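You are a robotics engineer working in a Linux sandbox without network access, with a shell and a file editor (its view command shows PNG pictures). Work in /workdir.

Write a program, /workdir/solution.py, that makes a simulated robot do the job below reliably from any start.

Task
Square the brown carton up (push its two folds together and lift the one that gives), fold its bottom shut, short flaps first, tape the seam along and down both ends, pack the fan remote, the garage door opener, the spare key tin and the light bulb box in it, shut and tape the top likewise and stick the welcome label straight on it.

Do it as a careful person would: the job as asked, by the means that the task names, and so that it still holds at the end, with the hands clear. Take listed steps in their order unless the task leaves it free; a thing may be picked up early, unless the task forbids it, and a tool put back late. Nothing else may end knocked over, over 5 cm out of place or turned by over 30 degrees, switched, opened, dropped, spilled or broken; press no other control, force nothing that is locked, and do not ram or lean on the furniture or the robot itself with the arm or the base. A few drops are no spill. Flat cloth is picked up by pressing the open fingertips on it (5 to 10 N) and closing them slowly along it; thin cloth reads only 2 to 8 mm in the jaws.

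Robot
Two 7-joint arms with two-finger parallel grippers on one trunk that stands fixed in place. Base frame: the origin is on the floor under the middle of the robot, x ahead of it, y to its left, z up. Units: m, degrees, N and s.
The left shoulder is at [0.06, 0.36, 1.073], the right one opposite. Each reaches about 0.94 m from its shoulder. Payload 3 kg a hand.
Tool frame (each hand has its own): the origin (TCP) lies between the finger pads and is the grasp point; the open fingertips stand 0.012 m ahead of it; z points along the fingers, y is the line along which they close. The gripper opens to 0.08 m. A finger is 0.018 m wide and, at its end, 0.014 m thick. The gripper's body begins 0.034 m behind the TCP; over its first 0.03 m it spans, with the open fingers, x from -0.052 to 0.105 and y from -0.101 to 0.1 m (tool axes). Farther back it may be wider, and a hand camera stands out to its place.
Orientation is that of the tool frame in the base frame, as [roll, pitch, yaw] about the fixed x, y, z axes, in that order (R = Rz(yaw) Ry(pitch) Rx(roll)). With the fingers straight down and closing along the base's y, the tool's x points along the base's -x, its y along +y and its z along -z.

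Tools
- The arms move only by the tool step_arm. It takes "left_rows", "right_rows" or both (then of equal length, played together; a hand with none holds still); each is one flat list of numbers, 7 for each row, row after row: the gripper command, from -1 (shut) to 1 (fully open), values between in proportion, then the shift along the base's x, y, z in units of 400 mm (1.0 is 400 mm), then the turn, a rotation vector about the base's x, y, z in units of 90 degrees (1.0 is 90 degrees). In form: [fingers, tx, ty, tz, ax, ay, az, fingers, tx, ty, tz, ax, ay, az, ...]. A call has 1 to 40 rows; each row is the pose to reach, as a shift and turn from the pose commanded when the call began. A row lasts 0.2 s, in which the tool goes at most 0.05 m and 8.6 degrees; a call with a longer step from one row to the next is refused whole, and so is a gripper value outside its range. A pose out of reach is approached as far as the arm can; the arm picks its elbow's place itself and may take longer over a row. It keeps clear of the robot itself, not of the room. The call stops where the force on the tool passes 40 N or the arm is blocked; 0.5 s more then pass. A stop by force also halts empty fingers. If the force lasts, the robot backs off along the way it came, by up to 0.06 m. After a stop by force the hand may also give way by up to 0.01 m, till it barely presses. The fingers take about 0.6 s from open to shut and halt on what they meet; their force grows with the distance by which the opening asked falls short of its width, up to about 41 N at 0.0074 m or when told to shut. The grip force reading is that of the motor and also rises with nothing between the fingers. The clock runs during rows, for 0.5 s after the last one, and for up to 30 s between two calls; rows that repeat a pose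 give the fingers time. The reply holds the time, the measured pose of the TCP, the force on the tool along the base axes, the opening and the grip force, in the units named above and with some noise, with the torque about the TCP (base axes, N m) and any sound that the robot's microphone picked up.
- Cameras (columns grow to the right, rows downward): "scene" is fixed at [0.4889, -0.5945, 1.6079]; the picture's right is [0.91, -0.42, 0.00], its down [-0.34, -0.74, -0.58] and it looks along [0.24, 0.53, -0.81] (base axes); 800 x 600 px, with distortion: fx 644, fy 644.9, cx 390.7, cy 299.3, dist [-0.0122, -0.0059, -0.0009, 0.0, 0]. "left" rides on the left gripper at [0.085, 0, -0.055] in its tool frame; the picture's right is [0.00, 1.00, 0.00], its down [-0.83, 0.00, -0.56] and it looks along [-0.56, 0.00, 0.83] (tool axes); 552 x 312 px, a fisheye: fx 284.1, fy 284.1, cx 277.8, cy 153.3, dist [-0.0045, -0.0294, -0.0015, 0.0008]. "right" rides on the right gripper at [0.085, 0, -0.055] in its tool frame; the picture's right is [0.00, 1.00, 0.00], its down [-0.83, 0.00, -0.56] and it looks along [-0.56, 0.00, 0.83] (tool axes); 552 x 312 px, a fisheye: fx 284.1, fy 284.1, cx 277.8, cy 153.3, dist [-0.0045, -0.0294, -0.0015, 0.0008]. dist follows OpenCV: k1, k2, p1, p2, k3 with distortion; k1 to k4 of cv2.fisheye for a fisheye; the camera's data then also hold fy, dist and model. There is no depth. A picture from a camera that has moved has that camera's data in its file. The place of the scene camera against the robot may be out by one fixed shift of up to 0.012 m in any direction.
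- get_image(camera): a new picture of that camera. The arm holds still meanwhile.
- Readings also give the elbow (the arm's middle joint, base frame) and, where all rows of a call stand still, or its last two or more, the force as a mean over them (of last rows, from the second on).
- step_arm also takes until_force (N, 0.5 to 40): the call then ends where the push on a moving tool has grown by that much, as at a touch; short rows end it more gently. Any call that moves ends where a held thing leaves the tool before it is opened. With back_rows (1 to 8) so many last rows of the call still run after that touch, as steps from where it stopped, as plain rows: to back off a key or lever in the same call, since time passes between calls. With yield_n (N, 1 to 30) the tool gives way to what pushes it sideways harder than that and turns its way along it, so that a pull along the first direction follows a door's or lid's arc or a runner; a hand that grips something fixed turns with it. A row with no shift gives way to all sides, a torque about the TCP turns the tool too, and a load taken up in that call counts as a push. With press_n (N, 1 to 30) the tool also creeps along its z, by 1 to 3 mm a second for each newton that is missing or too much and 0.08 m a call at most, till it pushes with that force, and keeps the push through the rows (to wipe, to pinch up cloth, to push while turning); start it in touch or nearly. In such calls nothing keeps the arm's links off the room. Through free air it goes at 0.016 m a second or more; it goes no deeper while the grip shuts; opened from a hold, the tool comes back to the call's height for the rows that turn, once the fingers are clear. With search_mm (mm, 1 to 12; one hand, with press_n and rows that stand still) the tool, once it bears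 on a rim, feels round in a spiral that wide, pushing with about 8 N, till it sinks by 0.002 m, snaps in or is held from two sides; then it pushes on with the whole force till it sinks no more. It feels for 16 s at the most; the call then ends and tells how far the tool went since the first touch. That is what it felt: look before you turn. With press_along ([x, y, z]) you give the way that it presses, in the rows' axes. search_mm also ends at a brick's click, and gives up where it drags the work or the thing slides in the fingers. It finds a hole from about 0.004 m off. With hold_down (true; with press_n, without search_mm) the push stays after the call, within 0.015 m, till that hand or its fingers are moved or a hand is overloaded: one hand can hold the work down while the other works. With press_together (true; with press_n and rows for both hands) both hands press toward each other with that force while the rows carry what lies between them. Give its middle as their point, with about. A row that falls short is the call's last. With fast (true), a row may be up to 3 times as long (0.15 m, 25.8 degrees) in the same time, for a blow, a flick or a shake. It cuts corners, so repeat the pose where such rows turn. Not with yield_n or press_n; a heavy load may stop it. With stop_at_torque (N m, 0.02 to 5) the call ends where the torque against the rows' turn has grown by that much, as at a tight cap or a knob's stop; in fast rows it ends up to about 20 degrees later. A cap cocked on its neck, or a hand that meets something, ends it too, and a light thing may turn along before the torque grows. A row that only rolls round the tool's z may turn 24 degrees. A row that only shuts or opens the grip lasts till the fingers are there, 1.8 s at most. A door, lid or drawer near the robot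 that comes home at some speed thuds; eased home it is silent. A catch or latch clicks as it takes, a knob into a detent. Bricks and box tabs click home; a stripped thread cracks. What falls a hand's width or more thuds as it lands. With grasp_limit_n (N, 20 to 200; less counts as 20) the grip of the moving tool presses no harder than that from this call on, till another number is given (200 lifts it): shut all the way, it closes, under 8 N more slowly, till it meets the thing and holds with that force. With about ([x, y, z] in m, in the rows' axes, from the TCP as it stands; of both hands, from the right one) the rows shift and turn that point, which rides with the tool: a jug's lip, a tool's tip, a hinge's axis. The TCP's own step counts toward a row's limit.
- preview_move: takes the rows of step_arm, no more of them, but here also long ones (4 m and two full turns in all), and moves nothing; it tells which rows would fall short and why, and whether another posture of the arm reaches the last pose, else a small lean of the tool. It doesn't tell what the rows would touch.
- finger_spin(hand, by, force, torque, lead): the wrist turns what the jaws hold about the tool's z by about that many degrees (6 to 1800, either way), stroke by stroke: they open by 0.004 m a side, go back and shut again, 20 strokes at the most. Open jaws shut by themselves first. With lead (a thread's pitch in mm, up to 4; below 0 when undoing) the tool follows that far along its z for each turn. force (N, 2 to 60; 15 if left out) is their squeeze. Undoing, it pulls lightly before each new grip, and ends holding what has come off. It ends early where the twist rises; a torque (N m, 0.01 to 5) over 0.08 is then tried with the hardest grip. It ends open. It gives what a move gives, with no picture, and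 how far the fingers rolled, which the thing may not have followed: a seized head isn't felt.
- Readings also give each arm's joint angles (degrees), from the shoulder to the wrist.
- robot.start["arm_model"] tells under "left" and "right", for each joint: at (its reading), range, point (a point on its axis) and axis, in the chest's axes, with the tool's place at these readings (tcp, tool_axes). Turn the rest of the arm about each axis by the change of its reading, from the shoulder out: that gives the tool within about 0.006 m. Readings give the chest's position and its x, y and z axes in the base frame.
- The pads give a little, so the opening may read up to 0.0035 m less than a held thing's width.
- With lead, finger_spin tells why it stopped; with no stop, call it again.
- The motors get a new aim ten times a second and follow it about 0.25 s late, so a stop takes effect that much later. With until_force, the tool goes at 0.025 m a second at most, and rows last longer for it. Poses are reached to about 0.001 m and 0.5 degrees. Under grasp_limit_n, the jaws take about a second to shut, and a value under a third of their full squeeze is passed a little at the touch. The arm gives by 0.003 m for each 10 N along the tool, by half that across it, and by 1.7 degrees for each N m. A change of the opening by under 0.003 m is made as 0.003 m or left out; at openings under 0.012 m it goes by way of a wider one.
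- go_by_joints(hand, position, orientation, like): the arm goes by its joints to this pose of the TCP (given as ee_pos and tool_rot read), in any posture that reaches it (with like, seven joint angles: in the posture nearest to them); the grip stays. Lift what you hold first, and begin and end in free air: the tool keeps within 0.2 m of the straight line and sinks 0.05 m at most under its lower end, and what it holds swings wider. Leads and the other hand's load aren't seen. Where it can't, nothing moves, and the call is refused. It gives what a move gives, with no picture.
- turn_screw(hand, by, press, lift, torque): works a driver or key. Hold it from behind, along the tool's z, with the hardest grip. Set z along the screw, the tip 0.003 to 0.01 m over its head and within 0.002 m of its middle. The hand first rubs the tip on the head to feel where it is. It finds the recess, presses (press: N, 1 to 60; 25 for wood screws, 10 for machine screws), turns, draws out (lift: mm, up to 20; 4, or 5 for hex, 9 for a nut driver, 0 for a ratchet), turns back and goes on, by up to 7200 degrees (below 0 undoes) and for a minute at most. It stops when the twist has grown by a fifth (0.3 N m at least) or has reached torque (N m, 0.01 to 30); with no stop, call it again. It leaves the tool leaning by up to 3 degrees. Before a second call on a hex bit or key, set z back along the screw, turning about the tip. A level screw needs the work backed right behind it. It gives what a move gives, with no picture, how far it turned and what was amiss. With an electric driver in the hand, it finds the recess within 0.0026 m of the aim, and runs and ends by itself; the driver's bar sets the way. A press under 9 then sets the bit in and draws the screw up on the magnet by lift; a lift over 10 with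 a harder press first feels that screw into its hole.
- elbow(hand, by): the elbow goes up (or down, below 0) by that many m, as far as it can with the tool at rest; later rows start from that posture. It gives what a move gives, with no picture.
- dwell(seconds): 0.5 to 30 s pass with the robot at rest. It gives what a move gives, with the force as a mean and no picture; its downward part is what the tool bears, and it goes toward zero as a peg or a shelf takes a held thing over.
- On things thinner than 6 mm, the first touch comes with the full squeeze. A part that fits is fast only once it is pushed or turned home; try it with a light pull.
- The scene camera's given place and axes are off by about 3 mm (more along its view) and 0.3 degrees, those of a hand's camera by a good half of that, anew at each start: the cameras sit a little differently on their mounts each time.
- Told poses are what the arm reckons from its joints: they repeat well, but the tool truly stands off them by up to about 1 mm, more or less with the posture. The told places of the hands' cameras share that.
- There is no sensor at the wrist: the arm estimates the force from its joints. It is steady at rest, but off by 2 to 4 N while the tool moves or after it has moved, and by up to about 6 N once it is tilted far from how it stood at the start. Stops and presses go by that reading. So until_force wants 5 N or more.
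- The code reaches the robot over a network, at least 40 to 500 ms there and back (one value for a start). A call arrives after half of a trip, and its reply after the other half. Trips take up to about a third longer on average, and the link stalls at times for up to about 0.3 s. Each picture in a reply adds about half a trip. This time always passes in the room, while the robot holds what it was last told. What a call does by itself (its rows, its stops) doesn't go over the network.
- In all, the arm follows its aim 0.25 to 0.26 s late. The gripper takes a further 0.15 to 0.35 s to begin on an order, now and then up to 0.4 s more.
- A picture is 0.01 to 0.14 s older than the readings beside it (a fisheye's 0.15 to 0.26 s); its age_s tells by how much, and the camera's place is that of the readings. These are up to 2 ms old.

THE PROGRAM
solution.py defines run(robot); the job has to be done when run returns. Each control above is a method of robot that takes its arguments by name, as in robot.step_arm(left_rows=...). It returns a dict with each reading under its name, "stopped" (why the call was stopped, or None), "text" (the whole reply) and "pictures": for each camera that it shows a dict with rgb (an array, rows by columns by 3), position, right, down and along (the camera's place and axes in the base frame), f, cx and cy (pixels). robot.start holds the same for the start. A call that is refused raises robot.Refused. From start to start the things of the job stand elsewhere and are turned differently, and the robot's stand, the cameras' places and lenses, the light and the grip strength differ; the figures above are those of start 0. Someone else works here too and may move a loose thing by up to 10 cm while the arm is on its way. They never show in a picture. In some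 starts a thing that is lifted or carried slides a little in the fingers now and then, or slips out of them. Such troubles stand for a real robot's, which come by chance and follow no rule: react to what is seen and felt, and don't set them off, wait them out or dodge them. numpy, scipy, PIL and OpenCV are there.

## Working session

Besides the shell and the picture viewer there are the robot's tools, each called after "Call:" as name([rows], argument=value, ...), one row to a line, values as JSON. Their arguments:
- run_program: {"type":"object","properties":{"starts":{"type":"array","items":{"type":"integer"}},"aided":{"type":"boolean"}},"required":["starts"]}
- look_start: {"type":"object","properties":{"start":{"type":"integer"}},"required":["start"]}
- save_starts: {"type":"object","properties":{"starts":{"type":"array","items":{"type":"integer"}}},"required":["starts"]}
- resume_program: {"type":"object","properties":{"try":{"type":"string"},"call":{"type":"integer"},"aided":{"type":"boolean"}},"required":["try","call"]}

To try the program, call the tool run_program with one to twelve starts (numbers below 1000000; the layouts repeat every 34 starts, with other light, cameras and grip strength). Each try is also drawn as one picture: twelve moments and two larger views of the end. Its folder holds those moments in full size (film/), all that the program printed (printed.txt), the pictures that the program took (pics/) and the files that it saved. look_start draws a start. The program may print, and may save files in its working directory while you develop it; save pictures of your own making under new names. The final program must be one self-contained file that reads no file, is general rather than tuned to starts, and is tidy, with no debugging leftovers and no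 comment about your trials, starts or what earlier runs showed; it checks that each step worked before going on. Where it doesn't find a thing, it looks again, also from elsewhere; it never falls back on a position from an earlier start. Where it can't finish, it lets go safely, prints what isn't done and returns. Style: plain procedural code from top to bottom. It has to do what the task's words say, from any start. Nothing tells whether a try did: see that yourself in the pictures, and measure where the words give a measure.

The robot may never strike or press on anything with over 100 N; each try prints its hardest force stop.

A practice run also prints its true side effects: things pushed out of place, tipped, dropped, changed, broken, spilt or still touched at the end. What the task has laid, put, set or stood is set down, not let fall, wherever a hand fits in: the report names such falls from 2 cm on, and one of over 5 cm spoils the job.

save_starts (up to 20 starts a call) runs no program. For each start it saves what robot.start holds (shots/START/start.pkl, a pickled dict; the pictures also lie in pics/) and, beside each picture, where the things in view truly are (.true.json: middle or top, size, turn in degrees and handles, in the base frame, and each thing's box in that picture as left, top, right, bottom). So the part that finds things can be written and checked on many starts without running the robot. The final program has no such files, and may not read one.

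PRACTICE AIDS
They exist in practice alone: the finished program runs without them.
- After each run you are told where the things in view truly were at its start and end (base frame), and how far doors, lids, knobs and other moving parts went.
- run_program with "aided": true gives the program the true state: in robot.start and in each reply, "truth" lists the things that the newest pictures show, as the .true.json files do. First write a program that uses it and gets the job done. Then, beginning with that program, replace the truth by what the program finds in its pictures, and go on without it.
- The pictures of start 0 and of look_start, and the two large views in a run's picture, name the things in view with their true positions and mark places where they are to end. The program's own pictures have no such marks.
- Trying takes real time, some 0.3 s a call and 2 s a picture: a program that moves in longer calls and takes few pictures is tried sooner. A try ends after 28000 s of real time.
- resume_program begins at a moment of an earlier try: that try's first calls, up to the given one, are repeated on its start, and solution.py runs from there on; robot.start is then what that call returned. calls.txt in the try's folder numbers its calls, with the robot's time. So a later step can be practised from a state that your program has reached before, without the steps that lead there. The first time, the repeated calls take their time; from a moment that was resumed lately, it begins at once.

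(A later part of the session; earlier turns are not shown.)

Call:
run_program(starts=[41,53], aided=true)

```text
start 41: the program ran to its end; ended at 754 s after 326 calls; force stops 0; side effects: none; picture: runs/074_start41/film.png
truly, at the start (base frame, m): brown carton middle [0.623, -0.146, 0.742], turned -88.0 degrees; fan remote middle [0.596, 0.063, 0.75], turned 22.0 degrees; brown carton inside top [0.579, -0.147, 0.823], turned -88.0 degrees; garage door opener middle [0.548, 0.169, 0.75], turned -150.0 degrees; spare key tin middle [0.73, 0.066, 0.752], turned -86.0 degrees; light bulb box middle [0.654, 0.186, 0.759], turned 45.0 degrees; welcome label middle [0.809, 0.13, 0.815], turned -90.0 degrees; brown carton back bottom flap middle [0.537, -0.308, 0.751], turned to 0.0 degrees (shut 90.0, open 0.0); brown carton back wall middle [0.628, -0.306, 0.751], turned to 178.0 degrees (shut 90.0, open 0.0); brown carton right bottom flap middle [0.541, -0.338, 0.745], turned to -0.0 degrees (shut 90.0, open 0.0); brown carton right wall middle [0.629, -0.336, 0.745], turned to 2.0 degrees (shut 90.0, open 0.0); brown carton front bottom flap middle [0.532, -0.149, 0.742], turned to 0.0 degrees (shut 90.0, open 0.0); brown carton left bottom flap middle [0.535, -0.118, 0.748], turned to 0.0 degrees (shut 90.0, open 0.0); brown carton left wall middle [0.622, -0.116, 0.748], turned to 2.0 degrees (shut 90.0, open 0.0); brown carton back top flap middle [0.719, -0.303, 0.751], turned to 0.0 degrees (shut 90.0, open 0.0); globe bulb middle [0.58, 0.488, 0.772], turned -90.0 degrees
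truly, at the end (base frame, m): brown carton middle [0.596, -0.483, 0.792], turned 178.0 degrees; fan remote middle [0.596, 0.063, 0.75], turned 22.0 degrees; garage door opener middle [0.601, -0.356, 0.754], turned -92.0 degrees; light bulb box middle [0.654, 0.186, 0.759], turned 45.0 degrees; welcome label middle [0.809, 0.13, 0.815], turned -90.0 degrees; brown carton front top flap middle [0.596, -0.484, 0.884], turned to -1.5 degrees (shut 90.0, open 0.0); brown carton right top flap middle [0.488, -0.398, 0.88], turned to 0.8 degrees (shut 90.0, open 0.0); brown carton left top flap middle [0.711, -0.404, 0.88], turned to 0.0 degrees (shut 90.0, open 0.0); red tape gun middle [0.658, -0.8, 0.769], turned 0.0 degrees; brown carton back top flap middle [0.603, -0.318, 0.884], turned to -1.5 degrees (shut 90.0, open 0.0); globe bulb middle [0.58, 0.488, 0.772], turned -90.0 degrees; brown carton right wall middle [0.488, -0.398, 0.792], turned to 90.6 degrees (shut 90.0, open 0.0); brown carton left wall middle [0.711, -0.404, 0.792], turned to 90.6 degrees (shut 90.0, open 0.0); finial nut middle [0.58, 0.532, 0.774], turned -90.0 degrees
truly, parts that move: brown carton back bottom flap turns from 90 (shut) to 0 (open) degrees: 0 at the start, 0 to 90.4 on the way, 90.2 at the end; brown carton back wall turns from 90 (shut) to 0 (open) degrees: 178 at the start, 45 to 178 on the way, 89.4 at the end; brown carton right bottom flap turns from 90 (shut) to 0 (open) degrees: -0 at the start, -0 to 150.6 on the way, 90 at the end; brown carton right wall turns from 90 (shut) to 0 (open) degrees: 2 at the start, 2 to 135 on the way, 90.6 at the end; brown carton front bottom flap turns from 90 (shut) to 0 (open) degrees: 0 at the start, -0.4 to 90.4 on the way,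 90.2 at the end; brown carton left bottom flap turns from 90 (shut) to 0 (open) degrees: 0 at the start, 0 to 150.8 on the way, 90 at the end; brown carton left wall turns from 90 (shut) to 0 (open) degrees: 2 at the start, 2 to 135 on the way, 90.6 at the end; brown carton back top flap turns from 90 (shut) to 0 (open) degrees: 0 at the start, -2.9 to 1.5 on the way, -1.5 at the end
.2] w0.0799
  q [49, -42, -32, 144, -22, 75, 29] [-2, 17, -33, 91, 8, 86, -6]
Stopped: the garage door opener can't be found. Not done: packing the garage door opener, packing the fan remote, packing the light bulb box, shutting and taping the top, sticking the label on, putting the tape gun back.

start 53: the program ran to its end; ended at 436 s after 183 calls; force stops 0; side effects: ho gun is still touched; picture: runs/074_start53/film.png
truly, at the start (base frame, m): brown carton middle [0.634, -0.133, 0.742], turned -83.0 degrees; fan remote middle [0.723, 0.176, 0.75], turned -26.0 degrees; brown carton inside top [0.59, -0.139, 0.823], turned -83.0 degrees; garage door opener middle [0.478, 0.138, 0.75], turned 42.0 degrees; spare key tin middle [0.593, 0.082, 0.752], turned 43.0 degrees; light bulb box middle [0.679, 0.067, 0.759], turned -82.0 degrees; welcome label middle [0.821, 0.051, 0.815], turned -100.0 degrees; brown carton back bottom flap middle [0.564, -0.304, 0.751], turned to 0.0 degrees (shut 90.0, open 0.0); brown carton back wall middle [0.654, -0.292, 0.751], turned to 178.0 degrees (shut 90.0, open 0.0); brown carton right bottom flap middle [0.571, -0.333, 0.745], turned to -0.0 degrees (shut 90.0, open 0.0); brown carton right wall middle [0.658, -0.322, 0.745], turned to 2.0 degrees (shut 90.0, open 0.0); brown carton front bottom flap middle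 [0.543, -0.145, 0.742], turned to 0.0 degrees (shut 90.0, open 0.0); brown carton left bottom flap middle [0.543, -0.115, 0.748], turned to 0.0 degrees (shut 90.0, open 0.0); brown carton back top flap middle [0.745, -0.28, 0.751], turned to 0.0 degrees (shut 90.0, open 0.0); brown carton left wall middle [0.63, -0.103, 0.748], turned to 2.0 degrees (shut 90.0, open 0.0); brown carton front top flap middle [0.724, -0.122, 0.742], turned to 0.0 degrees (shut 90.0, open 0.0)
truly, at the end (base frame, m): brown carton middle [0.606, -0.323, 0.871], turned 0.0 degrees; fan remote middle [0.723, 0.176, 0.75], turned -26.0 degrees; garage door opener middle [0.478, 0.138, 0.75], turned 42.0 degrees; spare key tin middle [0.593, 0.082, 0.752], turned 43.0 degrees; light bulb box middle [0.679, 0.067, 0.759], turned -82.0 degrees; welcome label middle [0.821, 0.051, 0.815], turned -100.0 degrees; brown carton back bottom flap middle [0.613, -0.192, 0.946], turned to 53.4 degrees (shut 90.0, open 0.0); brown carton left bottom flap middle [0.538, -0.242, 0.918], turned to 90.3 degrees (shut 90.0, open 0.0); brown carton front bottom flap middle [0.606, -0.29, 0.946], turned to 53.3 degrees (shut 90.0, open 0.0); brown carton right bottom flap middle [0.68, -0.24, 0.918], turned to 90.8 degrees (shut 90.0, open 0.0); brown carton back wall middle [0.613, -0.159, 0.871], turned to 92.4 degrees (shut 90.0, open 0.0); brown carton left wall middle [0.497, -0.241, 0.871], turned to 87.6 degrees (shut 90.0, open 0.0); brown carton back top flap middle [0.613, -0.159, 0.78], turned to 0.2 degrees (shut 90.0, open 0.0); brown carton left top flap middle [0.497, -0.241, 0.784], turned to 0.0 degrees (shut 90.0, open 0.0); brown carton front top flap middle [0.606, -0.322, 0.78], turned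 to 1.7 degrees (shut 90.0, open 0.0); red tape gun middle [0.297, -0.127, 0.718], turned -154.0 degrees
truly, parts that move: brown carton back bottom flap turns from 90 (shut) to 0 (open) degrees: 0 at the start, 0 to 90.4 on the way, 53.4 at the end; brown carton back wall turns from 90 (shut) to 0 (open) degrees: 178 at the start, 45 to 178 on the way, 92.4 at the end; brown carton right bottom flap turns from 90 (shut) to 0 (open) degrees: -0 at the start, -0 to 151.7 on the way, 90.8 at the end; brown carton right wall turns from 90 (shut) to 0 (open) degrees: 2 at the start, 2 to 135 on the way, 87.6 at the end; brown carton front bottom flap turns from 90 (shut) to 0 (open) degrees: 0 at the start, -0.4 to 90.4 on the way, 53.3 at the end; brown carton left bottom flap turns from 90 (shut) to 0 (open) degrees: 0 at the start, 0 to 151 on the way, 90.3 at the end; brown carton back top flap turns from 90 (shut) to 0 (open) degrees: 0 at the start, 0 to 2.3 on the way, 0.2 at the end; brown carton left wall turns from 90 (shut) to 0 (open) degrees: 2 at the start, 2 to 135 on the way, 87.6 at the end
along as t
Stopped: the tape gun's roller doesn't meet the carton. Not done: shutting and taping the bottom, packing the spare key tin, packing the garage door opener, packing the fan remote, packing the light bulb box, shutting and taping the top, sticking the label on, putting the tape gun back.
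```

```bash
cd /workdir; cat > w/sum.sh <<'E'
#!/bin/bash
# short summary of runs matching a prefix
for d in /workdir/runs/$1*; do echo "#### $d"; grep -v '^\s*$' $d/printed.txt | grep -E "${G:-=====|FAILED|STOP|SHORT|!!|Stopped|MOUNTS|packed|trying}" | cut -c1-${W:-170}; done
E
chmod +x w/sum.sh; G='=====|FAILED|STOP|SHORT|!!|Stopped|MOUNTS|packed|trying|BOX|gun sure 0.[6-9]|feel|tape share' w/sum.sh 074
```

```text
#### /workdir/runs/074_start41
===== 0 finding the things t0 call 0
   locate tape gun sure 0.99 [ 0.6634 -0.4912] 6.8 err [-0.6 -3.2] -0.2
MOUNTS [ 0.66  3.73  0.68  0.15 -0.14 -0.09] [ 4.71  3.69 -2.1   0.13  0.03  0.07] 30 [0.13 0.38 0.62]
===== 1 putting the tape gun aside t53 call 23
   locate tape gun sure 0.99 [ 0.6671 -0.4883] 7.1 err [ 3.1 -0.3] 0.1
   locate tape gun sure 0.99 [ 0.6671 -0.4883] 7.1 err [ 3.1 -0.3] 0.1
   STOP stopped in row 13 (right hand): the held thing left the tool; the commanded pose is now the measured one
a move of the right hand ended early (stopped in row 13 (right hand): the held thing left the tool; the commanded pose is now the measured one); trying again
FAILED Failed('a move of the right hand ended early (stopped in row 13 (right hand): the held thing left the tool; the commanded pose is now the measured one)') ['bring_g
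   locate tape gun sure 0.99 [ 0.6703 -0.8608] 8.7 err [2.3 1.2] 0.7
   locate tape gun sure 0.99 [ 0.6706 -0.8623] 8.7 err [ 2.6 -0.3] 0.7
   locate tape gun sure 0.99 [ 0.6703 -0.8624] 8.7 err [ 2.3 -0.4] 0.7
   STOP stopped in row 11 (right hand): the held thing left the tool; the commanded pose is now the measured one
a move of the right hand ended early (stopped in row 11 (right hand): the held thing left the tool; the commanded pose is now the measured one); trying again
FAILED Failed('a move of the right hand ended early (stopped in row 11 (right hand): the held thing left the tool; the commanded pose is now the measured one)') ['bring_g
   locate tape gun sure 0.99 [ 0.661  -0.8014] 10.2 err [ 2.  -0.4] 0.2
   locate tape gun sure 0.98 [ 0.6618 -0.8009] 10.2 err [2.8 0.1] 0.2
   locate tape gun sure 0.98 [ 0.6613 -0.801 ] 10.3 err [2.3 0. ] 0.3
   locate tape gun sure 0.99 [ 0.6594 -0.8004] 0.4 err [ 2.4 -0.4] 0.4
===== 2 squaring the carton up t155 call 82
BOX [ 0.6013 -0.314 ] yaw -90.1 skew -1.7 err [-80.2  -2.7] -0.1 true skew -1.9  bbf=0 btf=0 bw=88.1 lbf=0 lw=91.9 rbf=-0 rtf=-0 rw=91.9
===== 3 shutting and taping the bottom t236 call 115
BOX [ 0.5991 -0.3203] yaw -90.2 skew -1.0 err [ 0.6 -0.6] -0.2 true skew -0.9  bbf=0 fbf=0.1 lbf=0 ltf=0 lw=90.9 rbf=-0 rtf=-0 rw=90.9
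BOX [ 0.5981 -0.3217] yaw -90.5 skew 0.4 err [0.6 0.4] 0.5 true skew 0.5  bbf=0 bw=90.5 fbf=0.1 lbf=90.5 ltf=0 lw=89.5 rbf=90.4 rtf=-0 rw=89.5
BOX [ 0.6064 -0.2411] yaw -0.1 skew 2.4 err [-0.   0.4] -0.1 true skew 2.4  bbf=0 bw=92.4 fbf=-0.4 lbf=90.5 lw=87.6 rbf=90.4
BOX [ 0.6055 -0.2411] yaw 0.0 skew 2.4 err [ 0.2 -0.6] 0.0 true skew 2.3  bbf=40.4 bw=92.3 fbf=40.6 lbf=90.3 lw=87.7 rbf=90.2
feel -0.0019 t417 |l [0.544, -0.242, 0.938] F[-1.7, 2.2, 20.0] w0.0281 |r [0.758, -0.241, 1.052] F[5.7, -0.1, -5.9] w0.0218
feel -0.0042 t427 |l [0.544, -0.242, 0.938] F[-1.6, 2.1, 19.8] w0.0281 |r [0.737, -0.24, 1.114] F[0.3, -0.4, 3.2] w0.0218
feel -0.0029 t456 |l [0.576, -0.171, 0.938] F[-4.1, 2.2, 23.6] w0.04 |r [0.346, -0.241, 1.024] F[-6.1, 1.3, -7.0] w0.0218
BOX [ 0.607  -0.2344] yaw -1.9 skew -0.5 err [1.1 0.1] 0.1 true skew -0.6  bbf=90.4 bw=89.4 fbf=90.3 lbf=91.9 lw=90.6 rbf=91.4
tape share 1.0
===== 4 packing the spare key tin t520 call 216
BOX [ 0.5992 -0.401 ] yaw -1.9 skew 0.6 err [-0.5 -0.5] 0.1 true skew 0.6  btf=0.9 bw=89.4 ftf=0.6 rtf=0.8
===== 5 packing the garage door opener t598 call 249
BOX [ 0.5994 -0.402 ] yaw -1.8 skew 0.6 err [-0.3 -0.4] 0.2 true skew 0.6  btf=-0.9 bw=89.4 ftf=-1.5 rtf=0.8
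the garage door opener isn't in the fingers; trying again
FAILED Failed("the garage door opener isn't in the fingers") ['pack:1225', 'put_in_carton:1195', 'grip_item:1158', 'need:29']
BOX [ 0.5997 -0.402 ] yaw -1.8 skew 0.6 err [-0.  -0.4] 0.2 true skew 0.6  btf=-0.9 bw=89.4 ftf=-1.5 rtf=0.8
the garage door opener isn't in the carton; trying again
FAILED Failed("the garage door opener isn't in the carton") ['pack:1226', 'need:29']
BOX [ 0.5998 -0.4011] yaw -1.6 skew 0.6 err [0.1 0.5] 0.4 true skew 0.6  btf=-1.5 bw=89.4 ftf=-1.5 rtf=0.8
FAILED Failed("the garage door opener can't be found") ['<lambda>:1334', 'attempt:593', 'pack:1219', 'see:672', 'search:635']
Stopped: the garage door opener can't be found. Not done: packing the garage door opener, packing the fan remote, packing the light bulb box, shutting and taping the top,
#### /workdir/runs/074_start53
===== 0 finding the things t0 call 0
   locate tape gun sure 0.98 [ 0.684  -0.5393] -1.1 err [-7.   0.7] 0.9
MOUNTS [ 0.9   2.5  -0.24  0.11  0.02 -0.2 ] [ 1.31  0.18 -0.74 -0.58 -0.1   0.09] 23 [0.25 0.6  0.9 ]
===== 1 putting the tape gun aside t52 call 23
   locate tape gun sure 0.97 [ 0.6879 -0.5394] -1.3 err [-3.1  0.6] 0.7
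   locate tape gun sure 0.97 [ 0.6881 -0.5397] -1.2 err [-2.9  0.3] 0.8
   STOP stopped in row 16 (right hand): the held thing left the tool; the commanded pose is now the measured one
a move of the right hand ended early (stopped in row 16 (right hand): the held thing left the tool; the commanded pose is now the measured one); trying again
FAILED Failed('a move of the right hand ended early (stopped in row 16 (right hand): the held thing left the tool; the commanded pose is now the measured one)') ['bring_g
   locate tape gun sure 0.99 [ 0.631  -0.8267] 8.4 err [-2.   1.3] 0.4
   locate tape gun sure 0.99 [ 0.6312 -0.8255] 8.5 err [-1.8  2.5] 0.5
   locate tape gun sure 0.99 [ 0.6303 -0.8255] 8.4 err [-2.7  2.5] 0.4
===== 2 squaring the carton up t128 call 67
BOX [ 0.6065 -0.3146] yaw -90.7 skew -1.8 err [80.   0.7] 0.3 true skew -1.9  bbf=0 btf=0 bw=88.1 lbf=0 lw=91.9 rbf=-0 rtf=-0 rw=91.9
===== 3 shutting and taping the bottom t210 call 100
BOX [ 0.5981 -0.3201] yaw -89.8 skew 0.8 err [-1.4  0. ] 0.2 true skew 0.8  bbf=0 fbf=0.1 lbf=0 ltf=0 lw=89.2 rbf=-0 rtf=-0 rw=89.2
BOX [ 0.5976 -0.3211] yaw -90.4 skew 1.5 err [-0.8  0.4] 0.6 true skew 1.5  bbf=0 bw=91.5 fbf=0.1 lbf=90.6 ltf=0 lw=88.5 rbf=91 rtf=-0 rw=88.5
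BOX [ 0.6038 -0.2395] yaw -0.1 skew 2.3 err [-1.6  0. ] -0.1 true skew 2.4  bbf=0 bw=92.4 fbf=-0.4 lbf=90.5 lw=87.6 rbf=90.9
BOX [ 0.6026 -0.2378] yaw 0.1 skew 2.5 err [-1.8  0.7] 0.1 true skew 2.4  bbf=40.3 bw=92.4 fbf=40.4 lbf=90.3 lw=87.6 rbf=90.8
feel -0.0002 t387 |l [0.541, -0.239, 0.938] F[-2.6, 0.1, 20.5] w0.0281 |r [0.76, -0.238, 1.052] F[4.1, -0.7, -4.3] w0.0221
feel -0.0026 t396 |l [0.541, -0.239, 0.938] F[-2.0, -0.2, 20.0] w0.0281 |r [0.736, -0.237, 1.116] F[3.3, -1.3, 3.6] w0.0218
feel -0.0332 t426 |l [0.573, -0.168, 0.938] F[-5.2, -0.7, 24.3] w0.0399 |r [0.369, -0.237, 1.026] F[0.3, -0.4, 2.5] w0.0254
FAILED Failed("the tape gun's roller doesn't meet the carton") ['shut_bottom:1311', 'tape:1298', 'tape_seam:1034', 'feel:1007', 'need:29']
   STOP stopped in row 2 (right hand): the force on the tool changed by as much as was asked; the commanded pose now lies on the row's line, as far along as t
Stopped: the tape gun's roller doesn't meet the carton. Not done: shutting and taping the bottom, packing the spare key tin, packing the garage door opener, packing the f
```

```bash
cd /workdir; ls w; ls -d */ | tail -30
```

```text
b.png
dev.py
dw.py
e1.py
e2.py
e3.py
e_flip.py
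e_full.py
e_long.py
e_prep.py
e_short.py
e_short2.py
geo.py
k1.py
k2.py
k3.py
k4.py
kin.py
lib0.py
lib1.py
lib2.py
m0.png
m1.png
m2.png
mk.sh
mont.py
off.py
old_dw.txt
old_p3.txt
old_p4.txt
old_p5.txt
p1_base.py
p2_vision.py
p3_carton.py
p4_pack.py
p5_label.py
p6_run.py
pr.sh
pv.py
s1.py
s2.py
s3.py
s4.py
s5.py
sum.sh
t.png
v.sh
pics/
runs/
shots/
start0/
w/
```

```bash
cd /workdir/w; cat p1_base.py; cat mk.sh sum.sh pr.sh
```

```text
"""Square, tape, pack, shut and label a carton with two arms."""
import itertools
import math
from collections import namedtuple
from types import SimpleNamespace

import cv2
import numpy as np
from scipy.linalg import block_diag
from scipy.optimize import least_squares
from scipy.spatial.transform import Rotation

# ---------------------------------------------------------------- geometry

X, Y, UP = np.eye(3)
HANDS = ("left", "right")
TABLE = 0.74
TIP = 0.012                     # fingertips ahead of the TCP

S = SimpleNamespace()           # the robot, its last reading and what is known of the scene


class Failed(Exception):
    """A step could not be done."""


def need(condition, trouble):
    if not condition:
        raise Failed(trouble)


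def vec(*v):
    return np.array(v, float)


def unit(v):
    return np.asarray(v, float) / np.linalg.norm(v)


def sin(degrees):
    return np.sin(np.radians(degrees))


def cos(degrees):
    return np.cos(np.radians(degrees))


def wrap(degrees, period=360):
    return (degrees + period / 2) % period - period / 2


def rot(axis, degrees):
    return Rotation.from_rotvec(unit(axis) * math.radians(degrees)).as_matrix()


def angle_between(R1, R2):
    return math.degrees(Rotation.from_matrix(R1 @ R2.T).magnitude())


def heading(yaw):
    return vec(cos(yaw), sin(yaw), 0)


def yaw_of(v):
    return math.degrees(math.atan2(v[1], v[0]))


def left_of(v):
    return np.cross(UP, v)


def at_height(p, z):
    return vec(p[0], p[1], z)


def frame(z, x):
    """Tool orientation with the fingers along z and the camera toward x."""
    z = unit(z)
    x = unit(x - z * (x @ z))
    return np.column_stack([x, np.cross(z, x), z])


def lean(toward, degrees):
    """Straight down, swung by so many degrees toward a level direction."""
    return -UP * cos(degrees) + toward * sin(degrees)


DOWN = frame(-UP, -X)


# ---------------------------------------------------------------- motion

def pose(hand):
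    R = Rotation.from_euler("xyz", S.reading[hand + "_tool_rot"], degrees=True).as_matrix()
    return vec(*S.reading[hand + "_ee_pos"]), R


def force(hand):
    return vec(*S.reading[hand + "_force"])


def width(hand):
    return S.reading[hand + "_grip_width"]


def note(reading):
    S.reading = reading
    S.heard += " ".join(line for line in reading["text"].splitlines() if line.startswith("heard"))


def rows_through(ways, step, turn):
    """Cut the hands' waypoints (place, orientation, opening; None keeps it) into rows played together."""
    rows = {hand: [] for hand in ways}
    last = {hand: (*S.aim[hand], S.opening[hand]) for hand in ways}
    for i in range(max(len(way) for way in ways.values())):
        legs, count = {}, 1
        for hand, way in ways.items():
            given = (*way[min(i, len(way) - 1)], None, None)
            p, R, opening = (old if new is None else new for old, new in zip(last[hand], given))
            shift, swing = p - last[hand][0], Rotation.from_matrix(R @ last[hand][1].T).as_rotvec()
            legs[hand] = shift, swing, opening
            count = max(count, np.linalg.norm(shift) / step, math.degrees(np.linalg.norm(swing)) / turn)
        count = math.ceil(count - 1e-6)
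        for hand, (shift, swing, opening) in legs.items():
            p, R, _ = last[hand]
            rows[hand] += [(p + shift * k / count, Rotation.from_rotvec(swing * k / count).as_matrix() @ R, opening)
                           for k in range(1, count + 1)]
            last[hand] = rows[hand][-1]
    return rows


def move(left=None, right=None, step=0.04, turn=8.0, hold=0, touch=(), may_stop=False, **options):
    """Take the hands through their waypoints. A stop or falling short fails, or with may_stop gives False.

    The hands named in touch end pressing on something, so their aim stays beyond where they stand.
    """
    ways = {hand: way for hand, way in zip(HANDS, (left, right)) if way}
    rows = {hand: r + r[-1:] * hold for hand, r in rows_through(ways, step, turn).items()}
    first, total = 0, len(next(iter(rows.values())))
    while first < total:
        end = min(total, first + 40)
        for hand in ways:
            end = next((k for k in range(first, end) if angle_between(rows[hand][k][1], S.aim[hand][1]) > 165), end)
        for hand in ways:
            p0, R0 = S.aim[hand]
            options[hand + "_rows"] = [
                float(v) for p, R, opening in rows[hand][first:end]
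                for v in (min(1, opening / 0.04 - 1), *(p - p0) / 0.4,
                          *Rotation.from_matrix(R @ R0.T).as_rotvec() / (math.pi / 2))]
        note(S.robot.step_arm(**options))
        arrived = not S.reading["stopped"]
        for hand in ways:
            p, R, S.opening[hand] = rows[hand][end - 1]
            here = pose(hand)
            if "press_n" in options:
                p = here[0]
            if np.linalg.norm(here[0] - p) > 0.025 or angle_between(here[1], R) > 7:
                arrived = False
            S.aim[hand] = (p, R) if arrived and hand in touch else here
        if not arrived:
            need(may_stop, f"a move of the {' and the '.join(ways)} hand ended early ({S.reading['stopped'] or 'out of reach'})")
            return False
        first = end
    return True


def go(hand, *waypoints, touch=False, **options):
    return move(**{hand: waypoints}, touch=(hand,) if touch else (), **options)


def shift(hand, by, **options):
    return go(hand, (S.aim[hand][0] + by,), **options)


def jaws(hand, opening, **options):
    return go(hand, (None, None, opening), **options)


def swing(hand, p, R, like):
    """Go by the joints into the posture nearest to like, or else straight."""
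    yaw = yaw_of(R[:, 0])
    M = rot(UP, -yaw) @ R
    angles = [yaw_of((M[1, 1], -M[1, 2])), yaw_of((M[0, 0], -M[2, 0])), yaw]
    try:
        note(S.robot.go_by_joints(hand=hand, position=p.tolist(), orientation=angles, like=[float(q) for q in like]))
        S.aim[hand] = pose(hand)
    except S.robot.Refused:
        go(hand, (p, R))


def wait(seconds):
    note(S.robot.dwell(seconds=seconds))


def begin(robot):
    S.robot, S.heard = robot, ""
    note(robot.start)
    S.aim = {hand: pose(hand) for hand in HANDS}
    S.opening = {hand: width(hand) for hand in HANDS}


# ---------------------------------------------------------------- cameras

CAMERA_PLACE = vec(0.085, 0, -0.055)
CAMERA_AXES = np.column_stack([Y, unit([-0.827, 0, -0.562]), unit([-0.562, 0, 0.827])])


def viewpoint(eye, target, up):
    """Tool pose that puts the hand's camera at eye, looking at target, the picture's top toward up."""
    along = unit(target - eye)
    down = unit(along * (up @ along) - up)
    R = np.column_stack([np.cross(down, along), down, along]) @ CAMERA_AXES.T
    return eye - R @ CAMERA_PLACE, R


def picture(camera):
    return S.robot.get_image(camera=camera)["pictures"][camera]


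def remounted(view, offset):
    """A view with its camera shifted (mm) and turned (degrees) along and about its own axes."""
    axes = np.column_stack([view["right"], view["down"], view["along"]])
    right, down, along = (axes @ Rotation.from_rotvec(offset[3:], degrees=True).as_matrix()).T
    return {**view, "position": view["position"] + axes @ offset[:3] / 1000, "right": right, "down": down, "along": along}


def project(view, points):
    """Pixels of points in the base frame; far outside the picture where the camera can't see them."""
    d = np.asarray(points, float) - view["position"]
    x, y, z = d @ view["right"], d @ view["down"], d @ view["along"]
    k = view["dist"]
    if view["model"] == "fisheye":
        r = np.maximum(np.hypot(x, y), 1e-9)
        t = np.arctan2(r, z)
        scale = t * np.polyval([*k[::-1], 1], t * t) / r
        u, v, unseen = x * scale, y * scale, t > 1.15
    else:
        a, b = x / np.maximum(z, 1e-6), y / np.maximum(z, 1e-6)
        r2 = np.minimum(a * a + b * b, 1.2)
        scale = np.polyval([k[4], k[1], k[0], 1], r2)
        u = a * scale + 2 * k[2] * a * b + k[3] * (r2 + 2 * a * a)
        v = b * scale + 2 * k[3] * a * b + k[2] * (r2 + 2 * b * b)
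        unseen = r2 >= 1.2
    pixels = np.stack([view["cx"] + view["f"] * u, view["cy"] + view["fy"] * v], -1) - 0.5
    return np.where(np.asarray(unseen)[..., None], -1000.0, pixels)
#!/bin/bash
cd /workdir/w; parts=$(ls p[0-9]_*.py)
if [ "$1" = final ]; then for f in $parts; do cat $f; [ $f != $(echo $parts | awk '{print $NF}') ] && printf '\n\n'; done > ../solution.py; else (cat $parts dw.py ${1:-e1.py}; echo "run = guarded(run)") > ../solution.py; fi
python -m pyflakes ../solution.py 2>/dev/null | grep -v redefinition | head; python -c "import ast;ast.parse(open('/workdir/solution.py').read())"
#!/bin/bash
# short summary of runs matching a prefix
for d in /workdir/runs/$1*; do echo "#### $d"; grep -v '^\s*$' $d/printed.txt | grep -E "${G:-=====|FAILED|STOP|SHORT|!!|Stopped|MOUNTS|packed|trying}" | cut -c1-${W:-170}; done
#!/bin/bash
# print the non-blank printed lines of a run (default: last)
d=$(ls -d /workdir/runs/${1:-*}* | tail -1); grep -v '^\s*$' $d/printed.txt | cut -c1-${W:-190}
```

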